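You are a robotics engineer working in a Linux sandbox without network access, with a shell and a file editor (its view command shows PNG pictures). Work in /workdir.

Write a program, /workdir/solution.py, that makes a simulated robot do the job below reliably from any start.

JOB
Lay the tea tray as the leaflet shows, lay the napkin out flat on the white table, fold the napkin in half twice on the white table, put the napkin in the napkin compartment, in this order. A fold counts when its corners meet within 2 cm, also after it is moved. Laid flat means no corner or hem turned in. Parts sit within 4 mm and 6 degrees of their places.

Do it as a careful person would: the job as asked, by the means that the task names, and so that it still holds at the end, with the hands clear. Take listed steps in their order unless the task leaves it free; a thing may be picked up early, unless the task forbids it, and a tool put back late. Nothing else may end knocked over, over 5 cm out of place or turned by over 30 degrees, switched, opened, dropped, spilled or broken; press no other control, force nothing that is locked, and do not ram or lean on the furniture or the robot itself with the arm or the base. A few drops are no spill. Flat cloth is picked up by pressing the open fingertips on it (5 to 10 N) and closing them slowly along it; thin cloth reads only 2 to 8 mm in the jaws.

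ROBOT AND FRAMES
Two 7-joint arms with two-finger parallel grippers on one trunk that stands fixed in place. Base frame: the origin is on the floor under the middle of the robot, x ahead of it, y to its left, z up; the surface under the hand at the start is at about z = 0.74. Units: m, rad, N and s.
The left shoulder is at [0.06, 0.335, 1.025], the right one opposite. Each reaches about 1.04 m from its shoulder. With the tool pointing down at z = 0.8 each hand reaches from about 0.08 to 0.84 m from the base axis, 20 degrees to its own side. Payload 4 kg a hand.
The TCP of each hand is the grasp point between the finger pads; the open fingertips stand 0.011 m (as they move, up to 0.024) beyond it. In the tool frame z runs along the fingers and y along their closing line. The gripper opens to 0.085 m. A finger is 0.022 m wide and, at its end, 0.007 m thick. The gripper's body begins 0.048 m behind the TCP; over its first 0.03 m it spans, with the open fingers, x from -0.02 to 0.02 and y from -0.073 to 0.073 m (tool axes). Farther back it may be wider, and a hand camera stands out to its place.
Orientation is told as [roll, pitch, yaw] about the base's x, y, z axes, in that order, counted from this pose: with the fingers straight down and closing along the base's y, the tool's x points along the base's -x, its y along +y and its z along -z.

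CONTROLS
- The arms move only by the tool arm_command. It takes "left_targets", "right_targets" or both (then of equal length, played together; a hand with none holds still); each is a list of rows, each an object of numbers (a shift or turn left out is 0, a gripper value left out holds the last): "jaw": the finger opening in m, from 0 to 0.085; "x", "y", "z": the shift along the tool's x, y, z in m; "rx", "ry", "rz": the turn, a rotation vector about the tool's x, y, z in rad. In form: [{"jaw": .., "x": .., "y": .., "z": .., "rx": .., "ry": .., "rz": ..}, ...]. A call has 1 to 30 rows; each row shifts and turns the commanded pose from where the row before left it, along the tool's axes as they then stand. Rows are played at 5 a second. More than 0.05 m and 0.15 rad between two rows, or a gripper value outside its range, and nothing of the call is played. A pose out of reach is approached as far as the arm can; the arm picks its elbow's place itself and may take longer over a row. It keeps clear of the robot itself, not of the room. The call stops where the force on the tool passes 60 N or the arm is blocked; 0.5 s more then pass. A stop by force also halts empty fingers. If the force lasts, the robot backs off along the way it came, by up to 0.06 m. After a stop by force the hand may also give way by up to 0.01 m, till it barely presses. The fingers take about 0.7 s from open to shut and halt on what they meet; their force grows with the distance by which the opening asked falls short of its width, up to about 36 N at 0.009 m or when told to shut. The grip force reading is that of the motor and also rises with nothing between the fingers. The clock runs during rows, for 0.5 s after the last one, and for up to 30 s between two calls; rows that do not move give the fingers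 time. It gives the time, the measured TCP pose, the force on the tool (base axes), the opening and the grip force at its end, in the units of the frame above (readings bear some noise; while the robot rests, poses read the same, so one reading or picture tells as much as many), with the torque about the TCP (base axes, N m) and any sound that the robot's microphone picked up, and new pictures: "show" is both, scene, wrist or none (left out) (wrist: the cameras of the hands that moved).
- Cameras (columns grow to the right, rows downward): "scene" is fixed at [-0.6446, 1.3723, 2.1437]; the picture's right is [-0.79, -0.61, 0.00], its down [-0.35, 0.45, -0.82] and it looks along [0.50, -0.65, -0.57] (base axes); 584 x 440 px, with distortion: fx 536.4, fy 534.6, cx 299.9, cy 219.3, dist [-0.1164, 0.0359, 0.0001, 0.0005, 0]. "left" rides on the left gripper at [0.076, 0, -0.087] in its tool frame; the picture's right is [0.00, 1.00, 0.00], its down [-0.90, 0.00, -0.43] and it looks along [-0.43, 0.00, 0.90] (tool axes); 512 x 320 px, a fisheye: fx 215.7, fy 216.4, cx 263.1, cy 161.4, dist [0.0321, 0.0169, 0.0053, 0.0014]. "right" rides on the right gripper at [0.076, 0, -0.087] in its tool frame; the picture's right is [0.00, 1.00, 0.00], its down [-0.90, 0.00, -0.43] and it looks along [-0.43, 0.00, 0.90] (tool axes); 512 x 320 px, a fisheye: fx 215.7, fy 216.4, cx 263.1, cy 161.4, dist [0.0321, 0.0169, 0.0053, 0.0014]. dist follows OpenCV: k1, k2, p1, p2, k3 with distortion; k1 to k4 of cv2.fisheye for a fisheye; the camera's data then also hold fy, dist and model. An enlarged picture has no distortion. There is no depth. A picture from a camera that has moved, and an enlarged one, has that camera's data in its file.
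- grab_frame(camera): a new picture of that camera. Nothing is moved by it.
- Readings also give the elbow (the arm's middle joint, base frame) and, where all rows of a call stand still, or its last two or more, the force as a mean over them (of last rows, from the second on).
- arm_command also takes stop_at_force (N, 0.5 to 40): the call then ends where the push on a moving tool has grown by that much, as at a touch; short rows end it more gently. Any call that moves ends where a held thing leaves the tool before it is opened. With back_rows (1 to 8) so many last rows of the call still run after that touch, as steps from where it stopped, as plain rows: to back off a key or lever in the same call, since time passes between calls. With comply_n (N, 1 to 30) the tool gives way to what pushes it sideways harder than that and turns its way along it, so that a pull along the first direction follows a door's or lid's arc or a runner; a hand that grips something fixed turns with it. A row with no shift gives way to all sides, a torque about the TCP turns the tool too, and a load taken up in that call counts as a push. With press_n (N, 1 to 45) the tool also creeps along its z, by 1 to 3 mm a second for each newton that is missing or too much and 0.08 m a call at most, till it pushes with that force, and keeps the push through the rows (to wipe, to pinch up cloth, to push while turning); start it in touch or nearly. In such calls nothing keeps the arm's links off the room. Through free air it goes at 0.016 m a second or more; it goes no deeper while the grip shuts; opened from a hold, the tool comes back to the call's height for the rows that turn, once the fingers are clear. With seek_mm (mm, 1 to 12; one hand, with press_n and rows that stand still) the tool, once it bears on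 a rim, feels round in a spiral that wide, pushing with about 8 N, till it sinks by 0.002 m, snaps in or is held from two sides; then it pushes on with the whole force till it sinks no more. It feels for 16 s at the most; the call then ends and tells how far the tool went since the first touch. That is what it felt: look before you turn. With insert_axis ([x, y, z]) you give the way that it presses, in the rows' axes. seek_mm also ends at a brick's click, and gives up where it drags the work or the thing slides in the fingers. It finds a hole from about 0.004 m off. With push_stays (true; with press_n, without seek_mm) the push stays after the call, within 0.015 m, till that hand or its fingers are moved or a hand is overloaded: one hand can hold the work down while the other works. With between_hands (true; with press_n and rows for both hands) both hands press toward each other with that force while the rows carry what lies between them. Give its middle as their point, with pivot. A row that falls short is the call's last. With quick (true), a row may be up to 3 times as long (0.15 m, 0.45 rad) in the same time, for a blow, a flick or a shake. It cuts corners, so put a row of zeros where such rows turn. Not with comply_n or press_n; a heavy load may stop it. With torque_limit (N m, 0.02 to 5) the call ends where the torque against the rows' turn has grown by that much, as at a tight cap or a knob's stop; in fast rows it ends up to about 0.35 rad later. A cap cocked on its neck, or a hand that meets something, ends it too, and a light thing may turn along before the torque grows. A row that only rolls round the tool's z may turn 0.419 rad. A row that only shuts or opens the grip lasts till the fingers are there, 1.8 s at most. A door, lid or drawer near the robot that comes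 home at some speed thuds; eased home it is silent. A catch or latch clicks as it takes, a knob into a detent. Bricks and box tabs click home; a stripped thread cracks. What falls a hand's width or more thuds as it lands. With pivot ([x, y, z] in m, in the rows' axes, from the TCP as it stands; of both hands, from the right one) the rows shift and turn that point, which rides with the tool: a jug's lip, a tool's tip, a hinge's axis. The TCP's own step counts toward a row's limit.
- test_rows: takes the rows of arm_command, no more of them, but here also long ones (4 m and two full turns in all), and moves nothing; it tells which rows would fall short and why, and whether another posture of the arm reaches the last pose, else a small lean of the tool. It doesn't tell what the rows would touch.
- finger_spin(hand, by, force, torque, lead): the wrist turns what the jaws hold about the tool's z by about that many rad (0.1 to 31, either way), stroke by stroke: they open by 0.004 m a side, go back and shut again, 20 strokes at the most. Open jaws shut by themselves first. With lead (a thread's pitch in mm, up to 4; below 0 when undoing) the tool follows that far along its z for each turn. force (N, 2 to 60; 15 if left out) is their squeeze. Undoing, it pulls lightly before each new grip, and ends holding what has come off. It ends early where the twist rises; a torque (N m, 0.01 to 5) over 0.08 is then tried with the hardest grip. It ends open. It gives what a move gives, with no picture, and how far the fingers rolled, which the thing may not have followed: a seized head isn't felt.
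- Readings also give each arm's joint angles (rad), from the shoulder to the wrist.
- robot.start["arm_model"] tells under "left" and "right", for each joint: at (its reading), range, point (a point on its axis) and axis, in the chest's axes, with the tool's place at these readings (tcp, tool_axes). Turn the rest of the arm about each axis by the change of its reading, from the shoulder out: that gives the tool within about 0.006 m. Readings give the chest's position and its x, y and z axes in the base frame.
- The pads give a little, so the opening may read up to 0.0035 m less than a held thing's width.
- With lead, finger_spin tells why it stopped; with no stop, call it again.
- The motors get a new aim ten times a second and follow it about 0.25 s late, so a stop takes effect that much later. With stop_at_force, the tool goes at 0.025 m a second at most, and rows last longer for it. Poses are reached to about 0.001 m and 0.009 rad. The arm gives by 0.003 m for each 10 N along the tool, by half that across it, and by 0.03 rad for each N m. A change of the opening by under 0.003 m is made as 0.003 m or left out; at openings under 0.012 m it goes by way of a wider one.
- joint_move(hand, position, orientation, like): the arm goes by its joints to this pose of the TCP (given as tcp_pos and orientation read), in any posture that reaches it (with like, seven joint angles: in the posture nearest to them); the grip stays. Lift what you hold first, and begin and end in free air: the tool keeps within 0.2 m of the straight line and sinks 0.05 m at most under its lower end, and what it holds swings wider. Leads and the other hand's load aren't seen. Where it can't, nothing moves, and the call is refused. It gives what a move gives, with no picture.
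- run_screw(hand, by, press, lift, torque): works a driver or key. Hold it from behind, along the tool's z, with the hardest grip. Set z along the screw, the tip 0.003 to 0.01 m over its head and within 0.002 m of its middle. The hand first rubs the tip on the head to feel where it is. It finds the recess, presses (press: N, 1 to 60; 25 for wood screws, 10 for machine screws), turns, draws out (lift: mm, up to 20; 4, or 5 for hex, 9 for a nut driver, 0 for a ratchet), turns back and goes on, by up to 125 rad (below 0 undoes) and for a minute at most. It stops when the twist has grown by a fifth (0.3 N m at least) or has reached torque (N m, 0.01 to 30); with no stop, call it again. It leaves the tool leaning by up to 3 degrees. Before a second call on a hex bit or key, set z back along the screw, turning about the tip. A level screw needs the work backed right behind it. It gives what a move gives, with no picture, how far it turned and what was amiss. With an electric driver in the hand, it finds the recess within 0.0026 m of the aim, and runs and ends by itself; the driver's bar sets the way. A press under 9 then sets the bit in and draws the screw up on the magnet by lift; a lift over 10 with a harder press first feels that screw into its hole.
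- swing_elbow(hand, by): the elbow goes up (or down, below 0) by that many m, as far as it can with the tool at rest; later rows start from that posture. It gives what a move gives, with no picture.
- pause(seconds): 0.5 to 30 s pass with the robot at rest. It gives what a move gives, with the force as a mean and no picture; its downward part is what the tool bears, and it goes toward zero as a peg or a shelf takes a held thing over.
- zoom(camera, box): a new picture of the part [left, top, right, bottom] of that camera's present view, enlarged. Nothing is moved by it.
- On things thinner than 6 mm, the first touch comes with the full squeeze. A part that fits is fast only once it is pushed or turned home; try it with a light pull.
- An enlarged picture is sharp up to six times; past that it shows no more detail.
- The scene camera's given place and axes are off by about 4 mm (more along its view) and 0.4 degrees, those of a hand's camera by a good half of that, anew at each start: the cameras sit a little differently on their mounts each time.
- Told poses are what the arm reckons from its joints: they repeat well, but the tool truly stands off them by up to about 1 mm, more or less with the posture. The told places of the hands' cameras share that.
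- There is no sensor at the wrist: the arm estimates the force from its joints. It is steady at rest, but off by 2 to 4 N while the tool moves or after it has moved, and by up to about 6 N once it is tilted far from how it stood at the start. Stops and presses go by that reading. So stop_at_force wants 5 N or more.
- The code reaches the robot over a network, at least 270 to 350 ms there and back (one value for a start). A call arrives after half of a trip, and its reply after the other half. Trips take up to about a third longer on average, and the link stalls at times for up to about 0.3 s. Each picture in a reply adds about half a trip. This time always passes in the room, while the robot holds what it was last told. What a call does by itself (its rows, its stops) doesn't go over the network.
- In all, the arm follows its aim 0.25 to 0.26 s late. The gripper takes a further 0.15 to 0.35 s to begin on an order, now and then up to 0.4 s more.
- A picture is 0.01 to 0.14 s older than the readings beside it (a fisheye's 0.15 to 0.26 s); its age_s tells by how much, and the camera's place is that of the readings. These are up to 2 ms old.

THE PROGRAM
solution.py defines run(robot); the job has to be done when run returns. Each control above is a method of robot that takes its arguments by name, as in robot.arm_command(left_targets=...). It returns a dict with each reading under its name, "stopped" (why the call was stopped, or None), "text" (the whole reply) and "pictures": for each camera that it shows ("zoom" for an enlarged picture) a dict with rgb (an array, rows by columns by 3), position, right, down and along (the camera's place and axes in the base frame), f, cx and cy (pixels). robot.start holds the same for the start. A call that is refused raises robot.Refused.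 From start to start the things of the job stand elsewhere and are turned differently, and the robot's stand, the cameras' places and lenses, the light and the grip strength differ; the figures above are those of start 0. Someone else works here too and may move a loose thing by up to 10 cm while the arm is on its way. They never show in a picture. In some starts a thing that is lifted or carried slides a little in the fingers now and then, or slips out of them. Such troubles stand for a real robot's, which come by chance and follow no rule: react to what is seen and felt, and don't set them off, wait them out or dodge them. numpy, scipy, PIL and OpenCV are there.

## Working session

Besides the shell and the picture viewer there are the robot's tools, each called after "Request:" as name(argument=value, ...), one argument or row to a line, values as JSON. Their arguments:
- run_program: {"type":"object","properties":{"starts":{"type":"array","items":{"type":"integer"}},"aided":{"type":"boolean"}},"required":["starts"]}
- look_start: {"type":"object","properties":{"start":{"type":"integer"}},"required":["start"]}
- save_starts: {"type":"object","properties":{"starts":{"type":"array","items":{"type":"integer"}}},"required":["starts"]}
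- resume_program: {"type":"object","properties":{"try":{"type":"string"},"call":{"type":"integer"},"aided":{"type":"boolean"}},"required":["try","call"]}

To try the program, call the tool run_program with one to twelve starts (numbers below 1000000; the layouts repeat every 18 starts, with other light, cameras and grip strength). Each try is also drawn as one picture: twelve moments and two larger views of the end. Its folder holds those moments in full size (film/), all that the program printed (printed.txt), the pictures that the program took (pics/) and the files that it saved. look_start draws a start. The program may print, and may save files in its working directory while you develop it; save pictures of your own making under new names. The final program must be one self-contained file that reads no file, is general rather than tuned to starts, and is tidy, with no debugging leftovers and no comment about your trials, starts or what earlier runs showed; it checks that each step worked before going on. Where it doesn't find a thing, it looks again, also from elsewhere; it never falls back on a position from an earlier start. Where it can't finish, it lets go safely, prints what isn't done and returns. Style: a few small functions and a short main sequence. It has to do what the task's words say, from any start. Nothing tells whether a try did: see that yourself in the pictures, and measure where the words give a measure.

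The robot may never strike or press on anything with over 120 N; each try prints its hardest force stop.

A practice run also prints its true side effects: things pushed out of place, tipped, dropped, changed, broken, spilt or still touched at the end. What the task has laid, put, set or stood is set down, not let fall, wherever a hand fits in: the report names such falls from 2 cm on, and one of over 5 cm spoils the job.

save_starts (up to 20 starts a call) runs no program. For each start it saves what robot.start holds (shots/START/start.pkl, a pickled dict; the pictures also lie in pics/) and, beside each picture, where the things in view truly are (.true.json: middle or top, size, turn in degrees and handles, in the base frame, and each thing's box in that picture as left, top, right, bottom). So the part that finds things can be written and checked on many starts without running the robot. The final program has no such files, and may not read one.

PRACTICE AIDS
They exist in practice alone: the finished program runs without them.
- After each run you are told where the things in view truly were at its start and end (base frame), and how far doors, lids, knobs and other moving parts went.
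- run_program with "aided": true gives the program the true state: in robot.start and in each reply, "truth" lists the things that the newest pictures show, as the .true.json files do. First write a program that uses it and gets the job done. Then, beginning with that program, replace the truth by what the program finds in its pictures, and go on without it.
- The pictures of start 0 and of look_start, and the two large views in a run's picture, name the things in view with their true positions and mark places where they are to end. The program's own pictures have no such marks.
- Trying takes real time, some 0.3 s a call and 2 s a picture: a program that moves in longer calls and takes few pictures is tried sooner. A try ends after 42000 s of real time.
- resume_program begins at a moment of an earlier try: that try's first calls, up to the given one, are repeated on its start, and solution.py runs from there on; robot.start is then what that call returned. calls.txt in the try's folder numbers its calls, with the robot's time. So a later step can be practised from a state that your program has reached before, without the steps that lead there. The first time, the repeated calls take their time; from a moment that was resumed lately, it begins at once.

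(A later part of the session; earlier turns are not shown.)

```bash
cd /workdir && cat src/cloth.py
```

```text
# ---------------------------------------------------------------- seeing the napkin

NAPKIN = 0.274                # the length of a hem
STRIPE = 0.0048               # the width of the check's white stripes

Tip = namedtuple("Tip", "xy inward angle")
Hem = namedtuple("Hem", "left right inward")


class Cloth(Shape):
    """The napkin's outline in a map of the table."""

    def __init__(self, plan):
        r, g, b = plan.colours().transpose(2, 0, 1)
        super().__init__(plan, (b < 0.83 * r) & (g - b > 0.58 * (r - b)) & (g - b < 0.9 * (r - b)) & (r > 0.25), "napkin")
        self.plan, self.whiteness = plan, b / (r + 1e-6)
        self.share = self.area / NAPKIN ** 2

    def tip_at(self, xy, radius=0.03):
        near = self.inside[norm(self.inside - xy) < radius]
        return Tip(xy, unit(near.mean(0) - xy), 2 * len(near) * self.cell / radius ** 2)

    def tips(self):
        """The outline's outer bends, the sharpest first."""
        hull = cv2.convexHull(self.outline.astype(np.float32))[:, 0].astype(float)
        tips = []
        for tip in sorted(map(self.tip_at, hull), key=lambda t: t.angle):
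            if all(norm(tip.xy - t.xy) > (0.04 if t.angle < 1.8 else 0.02) for t in tips):
                tips.append(tip)
        return tips

    def tip_far_from(self, xy):
        return self.tip_at(self.outline[np.argmax(norm(self.outline - xy))])

    def hems(self):
        """Pairs of tips that may have a hem between them, each with how unlike a whole hem they look."""
        hems = []
        for a, b in permutations([t for t in self.tips() if 0.6 < t.angle < 2.6], 2):
            along, length = unit(a.xy - b.xy), norm(a.xy - b.xy)
            inward = np.array([along[1], -along[0]])
            inward *= np.sign((self.centre - a.xy) @ inward)
            beyond = -((self.outline - a.xy) @ inward).min()
            if 0.2 < length < 0.31 and beyond < 0.025 and -0.5 < heading(along) < 2.4 and b.xy[1] < max(0.3, a.xy[1] - 0.1):
                hems.append((abs(a.angle - 1.57) + abs(b.angle - 1.57) + abs(length - NAPKIN) / 0.04 + beyond / 0.03, Hem(a.xy, b.xy, inward)))
        return hems

    def is_flat(self):
        return all(np.less(self.misfit(NAPKIN, NAPKIN), [0.007, 0.009, 0.012]))

    def dog_ear(self):
        """If all that is amiss is a short corner: where it belongs, the way inward from there, and how short it is."""
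        corners = self.corners()
        gaps = [norm(self.outline - c).min() for c in corners]
        if 0.007 <= max(gaps) < 0.045 and self.misfit(NAPKIN, NAPKIN)[2] < 0.014 and self.share > 0.88:
            corner = corners[np.argmax(gaps)]
            return corner, unit(corners.mean(0) - corner), max(gaps)

    def whiteness_at(self, points):
        cells = np.round((points - self.plan.xy[0, 0]) / self.plan.res).astype(int).clip(0, len(self.whiteness) - 1)
        return self.whiteness[cells[..., 0], cells[..., 1]]

    def middle_row(self, way, insets):
        """Two points on the thread that halves the napkin, just inside its edges and the one along way first.
        That thread runs beside the middle stripe, on the side of the hem that has a stripe of its own."""
        ends = self.middle_line(way)
        along = unit(ends[0] - ends[1])
        across = np.array([-along[1], along[0]])
        rim = self.outline[abs((self.outline - self.centre) @ along) < 0.05]
        side = max((1, -1), key=lambda s: np.median(self.whiteness_at(rim[s * (rim - self.centre) @ across > 0] - 0.003 * s * across)))
        offsets, points = np.linspace(-0.016, 0.016, 65), []
        for xy in (ends[0] - insets[0] * along, ends[1] + insets[1] * along):
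            patch = xy + offsets[:, None, None] * across + 1.25 * offsets[16:-16, None] * along
            profile = np.convolve(np.median(self.whiteness_at(patch), 1), np.hanning(15), "same")
            points.append(xy + (offsets[np.argmax(profile)] + side * STRIPE / 2) * across)
        return points

    def overhang(self, way):
        """For layers that run along way from a crease: how far the longest reaches past half a hem, the point where it does, and the layers' way."""
        corners = self.corners()
        a, b = corners[np.argsort(corners @ way)[:2]]
        out = unit([(a - b)[1], (b - a)[0]])
        out *= np.sign(out @ way)
        reach = (self.outline - a) @ out
        return reach.max() - NAPKIN / 2, self.outline[np.argmax(reach)], out


# ---------------------------------------------------------------- handling the napkin

ONE_LAYER, TWO_LAYERS, ALL_LAYERS = 0.0011, 0.0026, 0.004   # the least that the jaws read on them
STILL = {"z": 1e-4}

# A place to touch: the heading of the closing line, the turn or the slide that is to follow, and how far the closing line may be off.
Spot = namedtuple("Spot", "xy closing turn slide leeway", defaults=(0.0, np.zeros(2), 0.3))


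def tip_spot(tip, inward, deeper):
    """Where to pinch a tip so that both fingers press on it; it is to be turned until it points inward."""
    inset = np.clip(0.026 / np.tan(min(tip.angle, 2.5) / 2), 0.026, 0.04) + deeper
    return Spot(tip.xy + inset * tip.inward, heading(tip.inward) + np.pi / 2, wrap(heading(inward) - heading(tip.inward)))


def slope(length, last=0.012):
    """The way (how far before its end, how high) on which hanging cloth is drawn onto the table."""
    return [(length + 0.08, length + 0.017), (length + 0.012, length - 0.008), (0.052, last + 0.02), (0, last)]


def comb(run, last=0.012):
    """The same from beyond the table's edge, which combs out what is turned under at the trailing hem."""
    return [(run - 0.08, 0.29), (run + 0.045, 0.29), (run + 0.045, 0.17), (run - 0.05, 0.11), (run - 0.15, 0.045), (0, last)]


class Hands:
    """The ways in which the two hands work on cloth."""

    def __init__(self, rig, tray):
        self.rig, self.tray = rig, tray
        self.tea_things = np.array([(*(tray + p.place), 0, 0, p.radius + 0.003, FLOOR_Z + p.seat + p.height) for p in PARTS])

    def parked(self, hand):
        return Pose(np.array([0.42, 0.58 if hand == "left" else self.tray[1] - 0.08, 1.0]), SIDE[hand] * np.pi, jaw=0.085)

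    def clear(self):
        """Take the empty hands up and aside."""
        rig = self.rig
        rig.attempt({h: [raised(rig.pose(h), max(0, TABLE_Z + 0.17 - rig.pose(h).p[2])), self.parked(h)] for h in HANDS})
        rig.settle(0.9)

    def room(self, pose):
        """How far a hand keeps from the leaflet behind and from the things on the tray."""
        balls, radii = hand_balls(pose), HAND_BALLS[:, 3]
        leaflet = 0.82 * (self.tray[0] + 0.18 - balls[:, 0]) + 0.57 * (balls[:, 2] - TABLE_Z)
        return min((leaflet - radii).min(), clearance(np.c_[balls, radii], self.tea_things))

    def grips(self, hand, spot, z, yaw=None):
        """The best poses in which a hand can touch a spot, each with a cost."""
        turns = [(wrap(spot.closing + np.pi / 2, 0, np.pi) + off * spot.leeway + k * np.pi, abs(off) * (spot.leeway > 0))
                 for off in np.linspace(-1, 1, 5 if spot.leeway else 1) for k in range(-2, 3)]
        grips = []
        for turn, off in turns if yaw is None else [(yaw, 0)]:
            for pitch in np.radians(np.arange(-40, 41, 4)):
                pose = fingertips_on(spot.xy, z, turn, pitch)
                twist = abs(turn - mid_yaw(hand, pose)), abs(turn + spot.turn - mid_yaw(hand, pose))
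                if (twist[0] < 2.8 or yaw is not None) and all(NEAR < norm(arm_span(hand, p)) < REACH and self.room(p) > 0.005 for p in (pose, shifted(pose, spot.slide))):
                    grips.append((0.5 * abs(pitch) + pitch ** 2 + off + 0.03 * twist[0] + 3 * max(0, twist[1] - 2.5), pose))
        if not grips:
            raise OutOfReach(f"the napkin is out of the {hand} hand's reach")
        return sorted(grips, key=lambda g: g[0])[:50]

    def choose_grips(self, spots, z, holder=None, yaws=None):
        options = {h: self.grips(h, s, z, yaws and yaws[h]) for h, s in spots.items()}
        if holder:
            options[holder] = [(0, self.rig.pose(holder))]
        if len(options) == 1:
            return {h: grips[0][1] for h, grips in options.items()}
        pairs = [(a[0] + b[0] + 40 * max(0, 0.02 - hand_gap(a[1], b[1])), a[1], b[1]) for a in options["left"] for b in options["right"]]
        best = dict(zip(HANDS, min(pairs, key=lambda p: p[0])[1:]))
        return {h: best[h] for h in spots}

    def touch(self, spots, z, jaw=0.0):
        """Bring the fingertips to just over the spots."""
        grips = {h: raised(g, -1.5 * jaw ** 2)._replace(jaw=jaw) for h, g in self.choose_grips(spots, z).items()}
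        self.rig.move({h: [raised(g, 0.08), raised(g, 0.015), g] for h, g in grips.items()})
        return grips

    def lift_off(self, hands, height=0.08):
        self.rig.attempt({h: [raised(self.rig.pose(h), height)] for h in hands})

    def pinch(self, spots, jaw=0.036, press=7, holder=None, z=TABLE_Z + 0.001):
        """Press the open fingertips on the spots and shut them slowly; tells the poses in which the hands are to carry."""
        rig = self.rig
        grips = self.choose_grips(spots, z, holder)
        places = {**{h: rig.pose(h) for h in HANDS if h == holder}, **grips}
        span = places["left"].p - places["right"].p if len(places) == 2 else np.zeros(3)
        rows, ways = {}, {}
        for hand, grip in grips.items():
            R = axes(grip)
            touch = grip._replace(p=grip.p + R[:, 2] * 1.3 * jaw ** 2, jaw=jaw)
            aside = SIDE[hand] * unit(span)[:2]
            ways[hand] = [shifted(touch, 0.05 * aside, 0.13), raised(touch, 0.05), raised(touch, 0.012), raised(touch, 0.001)]
            give = -R[:2, 1] @ aside * jaw / 16
            rows[hand] = [STILL] * 6 + [{**STILL, "jaw": float(j), "y": float(give)} for j in np.linspace(jaw, 0, 9)[1:]] + [STILL] * 2
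        try:
            rig.move(ways)
        except Setback as setback:
            raise OutOfReach(setback) from None
        if rig.play(rows, press_n=press):
            rig.play({h: [{**STILL, "jaw": float(j)} for j in np.linspace(rig.width(h), 0, 5)[1:]] + [STILL] * 2 for h in grips}, press_n=6)
        self.lift_off(grips, 0.03)
        return {h: Pose(rig.pose(h).p, wrap(spots[h].closing + np.pi / 2, grips[h].yaw, np.pi) + spots[h].turn) for h in grips}

    def press_open(self, hands, way, jaw, slide):
        """Press the shut fingertips down and iron the cloth by opening them, while the hands slide along way."""
        rows = {}
        for hand in hands:
            along = float(axes(self.rig.pose(hand))[:2, 1] @ way)
            first = min(slide, jaw / 2)
            rows[hand] = ([STILL] * 5 + [{**STILL, "jaw": float(j), "y": along * first / 8} for j in np.linspace(0, jaw, 9)[1:]]
                          + [{**STILL, "y": along * (slide - first) / 4}] * 4)
        self.rig.play(rows, press_n=7.5)
        self.lift_off(hands)

    def check_hold(self, hands, least=ONE_LAYER):
        for hand in hands:
            if not least <= self.rig.width(hand) < 0.02:
                raise Setback(f"the {hand} hand has no proper hold of the napkin")

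    def span(self):
        return norm(fingertips(self.rig.pose("left")) - fingertips(self.rig.pose("right")))

    def side_by_side(self, carry, x, y_right):
        """End poses for both hands in a line along y, as far apart as they are now."""
        ys = {"right": y_right, "left": y_right + self.span() - 0.002}
        return {h: pose._replace(p=np.array([x, ys[h], 0])) for h, pose in carry.items()}

    def stretch(self, span):
        """Part the hands up to this span, or till the cloth is taut; tells by how much."""
        rig, before = self.rig, self.span()
        away = unit(rig.pose("left").p - rig.pose("right").p)[:2]
        if span > before + 0.005 and rig.attempt({"left": [shifted(rig.pose("left"), away * (span - before))]}, step=0.01, stop_at_force=5):
            rig.go("left", shifted(rig.pose("left"), -0.012 * away))
        self.check_hold(HANDS)
        return self.span() - before

    def hang(self, tops, lift):
        """Lift the cloth and take the hands to these poses; two keep their distance as they swing round."""
        starts = {h: raised(self.rig.pose(h), lift) for h in tops}
        ways = {h: [starts[h]] for h in tops}
        for s in (0.25, 0.5, 0.75) if len(tops) == 2 else ():
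            poses = {h: blend(starts[h], tops[h], s) for h in HANDS}
            chord = (fingertips(poses["left"]) - fingertips(poses["right"]))[:2]
            for h in HANDS:
                ways[h].append(shifted(poses[h], SIDE[h] * unit(chord) * (self.span() - 0.002 - norm(chord)) / 2))
        self.rig.move({h: ways[h] + [tops[h]] for h in tops})
        self.check_hold(tops)

    def drape(self, ends, way, descent, span=None, lean=0.0):
        """Hang the cloth from the hands and draw it onto the table, so that it trails taut behind their end poses.
        Fingers that lean back along it as they come down leave its layers equally long."""
        paths = {h: [leaned(end._replace(p=at(end.p[:2] - back * way, TABLE_Z + TIPS + up)), -np.clip((0.11 - up) / 0.0875, 0, 1) * lean * way) for back, up in descent]
                 for h, end in ends.items()}
        self.hang({h: path[0] for h, path in paths.items()}, descent[0][1] * (0.36 if len(ends) == 2 else 0.95))
        if span:
            gain = self.stretch(span)
            paths["left"] = [shifted(pose, gain * Y) for pose in paths["left"]]
        self.rig.move({h: path[1:] for h, path in paths.items()}, step=0.03)

    def let_go(self, hands, way=(0, 0)):
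        """Open the fingers and draw them off the cloth."""
        ways = {}
        for hand in hands:
            pose = opened(self.rig.pose(hand), 0.03)
            clear = pose._replace(p=pose.p - 0.035 * axes(pose)[:, 2] + at(0.008 * np.array(way), 0))
            ways[hand] = [pose, shifted(pose, 0.002 * np.array(way)), clear, raised(clear, 0.05)]
        self.rig.move(ways)

    def topple(self, way):
        """Let go of an upright crease and tip it forward with the rear fingers, so that the top layer follows it."""
        ways = {}
        for hand in HANDS:
            pose = self.rig.pose(hand)
            low = shifted(pose, 0.008 * way, TABLE_Z + 0.005 - fingertips(pose)[2])
            ways[hand] = [low] + [shifted(low, 0.005 * k * way)._replace(jaw=min(0.01 * k, 0.04)) for k in range(1, 10)]
        self.rig.move(ways, step=0.006)
        self.lift_off(HANDS)


class Napkin(Hands):
    """Spreads, folds and stows the napkin, on the free table between the tray and the table's left end."""

    def __init__(self, rig, tray):
        super().__init__(rig, tray)
        self.edge = tray[0] - 0.21
        self.front, self.back = self.edge + 0.04, min(tray[0] + 0.15, 0.7)
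        self.right = tray[1] + 0.18
        self.middle = np.array([self.back - NAPKIN / 2, self.right + NAPKIN / 2])
        self.compartment = tray - 0.06 * X
        self.last_hem = np.zeros(2)

    # ---- looking

    def see(self, hand, xy, half, z=TABLE_Z + 0.002):
        self.rig.go(hand, viewpoint(hand, xy, min(0.46, 0.1 + 1.4 * half), SIDE[hand] * np.pi))
        return Cloth(Plan(self.rig.look(hand, at(xy, z), half), xy, half * 1.1, z))

    def find(self):
        """Find the whole napkin, with both hands empty."""
        self.clear()
        for xy in self.middle + np.array([[0, 0.05], [0, 0.3], [-0.05, -0.2]]):
            try:
                cloth = self.see("left", xy, 0.3)
                return cloth if abs(cloth.outline - xy).max() < 0.29 else self.see("left", cloth.centre, 0.3)
            except Setback as setback:
                print("Looking for the napkin:", setback)
        raise Setback("the napkin was not found")

    def recover(self):
        """Lay down whatever the hands still hold, well inside the table."""
        rig = self.rig
        holding = [h for h in HANDS if ONE_LAYER <= rig.width(h) < 0.02]
        for hand in HANDS:
            if hand not in holding:
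                rig.attempt({hand: [raised(rig.pose(hand), 0.002)._replace(jaw=max(0.04, rig.width(hand)))]})
                rig.attempt({hand: [raised(rig.pose(hand), max(0, TABLE_Z + 0.17 - rig.pose(hand).p[2])), self.parked(hand)]})
        if holding:
            poses = {h: rig.pose(h) for h in holding}
            centre = np.mean([p.p for p in poses.values()], 0)
            if centre[2] > TABLE_Z + 0.08 or centre[1] < self.right - 0.02:
                shift = self.middle - centre[:2]
                rig.attempt({h: [raised(p, 0.03), shifted(p, shift, 0.03), shifted(p, shift + 0.05 * X, TABLE_Z + 0.045 - p.p[2])] for h, p in poses.items()})
            rig.attempt({h: [rig.pose(h)._replace(jaw=0.04), raised(rig.pose(h), 0.1)] for h in holding})

    # ---- spreading

    def take_tip(self, hand, look, inward, holder=None, depths=(0.0, 0.012, 0.024), most=0.02):
        """Pinch the tip that look finds; after a miss, or a hold thicker than most, again and farther in."""
        for deeper in depths:
            carry = self.pinch({hand: tip_spot(look(), inward, deeper)}, holder=holder)
            if ONE_LAYER <= self.rig.width(hand) < most:
                return carry
            self.rig.go(hand, raised(self.rig.pose(hand), -0.02))
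            self.let_go([hand])
        raise Setback(f"the {hand} hand could not take a corner")

    def untangle(self):
        """The tip that trails behind a hand is a corner, and behind a corner trails the opposite one. Laid down by
        these two the napkin is a triangle, whose apex shares a hem with either."""
        rig = self.rig
        end = np.array([np.clip(0.46, self.front + 0.09, self.back - 0.12), self.right + 0.4])

        def handiest():
            return min(self.find().tips(), key=lambda t: t.angle + 20 * max(0, self.right - t.xy[1], self.front - t.xy[0], t.xy[0] - self.back))

        def trailing():
            return self.see("right", end - 0.26 * Y, 0.19).tip_far_from(end)

        def apex():
            return self.see("left", base + 0.1 * X, 0.2).tip_far_from(base - X)

        for last in (False, False, True):
            self.drape({"left": self.take_tip("left", handiest, -Y)["left"]._replace(p=at(end, 0))}, Y, slope(0.35))
            if last or norm(trailing().xy - end) > 0.315:
                break
            self.let_go(["left"], Y)
        carry = {"left": rig.pose("left")._replace(tilt=np.zeros(2)), **self.take_tip("right", trailing, Y, "left")}
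        ends = self.side_by_side(carry, max(self.front + 0.02, 0.35), self.right + 0.02)
        self.drape(ends, -X, slope(0.175), 0.325)
        self.let_go(["left"], -X)
        base = (ends["left"].p + ends["right"].p)[:2] / 2
        carry = {"right": carry["right"]._replace(yaw=carry["right"].yaw + np.pi / 4)}
        carry.update(self.take_tip("left", apex, -X - Y, "right", (0.012, 0.034, 0.05), TWO_LAYERS))
        self.drape(self.side_by_side(carry, self.back, self.right + 0.027), X, comb(self.back - self.edge), 0.22)
        self.let_go(HANDS, X)
        self.last_hem = -X

    def lay_by(self, hem):
        """Pinch both ends of a hem, lay the napkin out behind it the same side up, and iron the pinches open."""
        along = unit(hem.left - hem.right)
        across = np.array([along[1], -along[0]])
        way, span = -np.sign(hem.inward @ across) * X, NAPKIN - 0.03
        x = self.back - 0.04 if way[0] > 0 else self.edge + 0.075
        carry = self.pinch({h: Spot(xy - 0.015 * SIDE[h] * along + 0.027 * hem.inward, heading(across), -heading(across)) for h, xy in zip(HANDS, hem)})
        self.last_hem = -way
        self.check_hold(HANDS)
        spots = {h: Spot(end.p[:2], 0.0, slide=0.025 * way) for h, end in self.side_by_side(carry, x, self.right + 0.015).items()}
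        ends = self.choose_grips(spots, TABLE_Z + 0.001, yaws={h: carry[h].yaw for h in HANDS})
        self.drape(ends, way, comb(x - self.edge, 0.022) if way[0] > 0 else slope(0.23, 0.022), span)
        poses = {h: self.rig.pose(h) for h in HANDS}
        self.rig.move({h: [shifted(p, -0.004 * way, -0.009), shifted(p, -0.016 * way, ends[h].p[2] - p.p[2])] for h, p in poses.items()}, step=0.008)
        self.press_open(HANDS, way, 0.036, 0.038)

    def lay_by_best_hem(self, cloth):
        """Lay the napkin out anew by the best hem in reach; tells whether there was one. The far hem and the right one let it be combed."""
        def cost(flaw, hem):
            along = unit(hem.left - hem.right)
            uncombed = hem.inward @ [along[1], -along[0]] > 0
            return flaw + (hem.inward @ self.last_hem > 0.7) + (cloth.share > 0.85) * uncombed * (0.7 + 0.2 * hem.inward[0])

        for _, hem in sorted(cloth.hems(), key=lambda h: cost(*h)):
            try:
                self.lay_by(hem)
                return True
            except OutOfReach:
                self.recover()
        return False

    def turn_out(self, corner, inward, gap):
        """While one hand pins the napkin, brush a turned-in corner outward and crimp its crease the other way."""
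        rig = self.rig
        hand, other = HANDS if inward[1] < 0 else HANDS[::-1]
        slide = -(gap + 0.035) * inward
        start = corner + gap * inward - slide
        grip = self.touch({hand: Spot(start, heading(inward), slide=slide), other: Spot(start + 0.13 * inward, 0.0, leeway=1.5)}, TABLE_Z + 0.0042, 0.024)[hand]
        rig.play({other: [STILL] * 5}, press_n=10, push_stays=True)
        rig.attempt({hand: [grip, shifted(grip, slide)]}, step=0.008)
        give = float(axes(grip)[:2, 1] @ inward) * -0.0015
        rig.play({hand: [STILL] * 5 + [{"jaw": jaw, "y": give} for jaw in (0.021, 0.018, 0.015, 0.012)] + [STILL] * 3}, press_n=7)
        self.lift_off(HANDS)

    def spread(self):
        """Work on the napkin till it is seen to lie flat."""
        relaid, mended = 0, []
        for _ in range(SPREAD_TRIES):
            try:
                cloth = self.find()
                if cloth.is_flat():
                    return cloth
                ear = cloth.dog_ear()
                if ear and len(mended) < 4 and not any(norm(ear[0] - m[0]) < 0.08 and ear[2] > m[2] - 0.003 for m in mended):
                    mended.append(ear)
                    self.turn_out(*ear)
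                    continue
                relaid, mended = relaid + 1 + (cloth.share < 0.7), []
                if relaid > 7 or cloth.share < 0.42 or not self.lay_by_best_hem(cloth):
                    relaid = 0
                    self.untangle()
            except Setback as setback:
                print("Spreading the napkin:", setback)
                self.recover()
        raise Setback("the napkin would not lie flat")

    # ---- folding

    def fold_once(self, cloth):
        """Pinch up both ends of the middle thread and lay the napkin down doubled behind it."""
        ends = cloth.middle_row(Y, (0.016, 0.016))
        closing = heading(ends[0] - ends[1]) - np.pi / 2
        carry = self.pinch({h: Spot(xy, closing, -closing, leeway=0) for h, xy in zip(HANDS, ends)}, jaw=0.042)
        self.check_hold(HANDS)
        self.drape(self.side_by_side(carry, np.clip(0.53, self.tray[0] - 0.03, self.tray[0] + 0.01), self.right + 0.016), X, slope(0.12))
        self.topple(X)
        strip = self.find()
        if strip.overhang(-X)[0] > 0.012 or abs(strip.share - 0.51) > 0.05:
            raise Setback("the corners do not meet after the first fold")
        return strip

    def fold_twice(self, strip):
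        """The same across the doubled napkin; a wide, firm pinch takes both layers."""
        rig = self.rig
        ends = strip.middle_row(X, (0.016, 0.023))
        along = unit(ends[0] - ends[1])
        self.pinch({h: Spot(xy, heading(along) + np.pi / 2, leeway=0) for h, xy in zip(HANDS, ends)}, jaw=VAR["jaw"], press=VAR["press"])
        self.check_hold(HANDS)
        shift = (max(self.right + 0.083, 0.1) - strip.centre[1]) * Y
        descent = [(0.217, 0.135), (0.149, 0.11), (0.079, 0.04), (0.027, 0.02), (0.012, 0.011), (0, 0.006)]
        self.drape({h: shifted(rig.pose(h), shift - 0.001 * SIDE[h] * along) for h in HANDS}, -Y, descent, lean=0.85)
        self.let_go(HANDS, -Y)
        return self.neaten(strip.centre + shift + 0.06 * Y, TABLE_Z)

    def iron(self, square, z):
        """Smooth the layers along the near edge, from the last crease toward the corners."""
        corners = square.corners()
        crease, free = corners[np.argmax(corners @ [-1, -1])], corners[np.argmax(corners @ [-1, 1])]
        way = unit(free - crease)
        self.touch({"right": Spot(crease + 0.04 * way + 0.015 * X, heading(way), slide=0.04 * way, leeway=0)}, z + 0.006)
        self.press_open(["right"], way, 0.08, 0.04)

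    def nudge(self, square, way, z):
        """Push in the layers that stick out at the corners."""
        excess, _, out = square.overhang(way)
        corners = square.corners()
        free, side = corners[np.argmax(corners @ [-1, 1])], -X + Y - way
        edge = free - 0.013 * side + out * ((square.outline - free) @ out).max()
        grip = self.touch({"right": Spot(edge + 0.014 * out, heading(out), slide=-0.025 * out, leeway=0)}, z + 0.0015)["right"]
        self.rig.play({"right": [STILL] * 3 + [row_between(grip, shifted(grip, -(excess + 0.009) / 8 * out))] * 8}, press_n=3)
        self.rig.attempt({"right": [shifted(self.rig.pose("right"), 0.012 * out, up) for up in (0.004, 0.08)]})

    def neaten(self, xy, z):
        """Bring the corners of the folded napkin together, and see that they meet."""
        self.clear()
        square = self.see("right", xy, 0.13, z + 0.005)
        self.iron(square, z)
        for _ in range(4):
            square = self.see("right", xy, 0.13, z + 0.005)
            way = max((Y, -X), key=lambda w: square.overhang(w)[0])
            if square.overhang(way)[0] < SNUG or square.overhang(way)[0] > 0.03:
                break
            self.nudge(square, way, z)
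        else:
            square = self.see("right", xy, 0.13, z + 0.005)
        if max(square.overhang(w)[0] for w in (Y, -X)) > LOOSE or square.share < 0.22:
            print("the corners of the folded napkin do not meet")
        return square

    def stow(self, square):
        """Scoop up the last crease and slide the napkin over the tray's rim."""
        rig = self.rig
        crease, hem = square.middle_line(-Y)
        inward = unit(hem - crease)

        def scoop(xy, up, way=Y, lean=0.8):
            return leaned(Pose(at(xy, TABLE_Z + TIPS + up + 0.007 * np.sin(lean)), heading(way) - 1.5 * np.pi), lean * way)

        before, under = opened(scoop(crease - 0.015 * inward, 0.0005, inward), 0.03), scoop(crease + 0.012 * inward, 0.0005, inward)
        rig.go("right", raised(before, 0.08), raised(before, 0.01), before)
        rig.go("right", *[opened(under, jaw) for jaw in (0.03, 0.024, 0.018, 0.012, 0.006, 0.0, 0.0)], step=0.007)
        self.check_hold(["right"], ONE_LAYER)
        x, y = self.compartment
        rig.go("right", scoop(crease - 0.01 * Y, 0.02), scoop((x, y + 0.17), 0.024), scoop((x, y + 0.01), 0.024),
               scoop((x, y - 0.04), 0.01, lean=0.7), scoop((x, y - 0.055), 0.007, lean=0.7), step=0.015)
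        self.check_hold(["right"], ONE_LAYER)
        self.let_go(["right"], -Y)
        square = self.neaten(self.compartment, FLOOR_Z)
        if (abs(square.outline - self.compartment) > [0.099, 0.112]).any():
            raise Setback("the napkin does not lie inside its compartment")


SPREAD_TRIES = 9
SNUG, LOOSE = 0.009, 0.013
```

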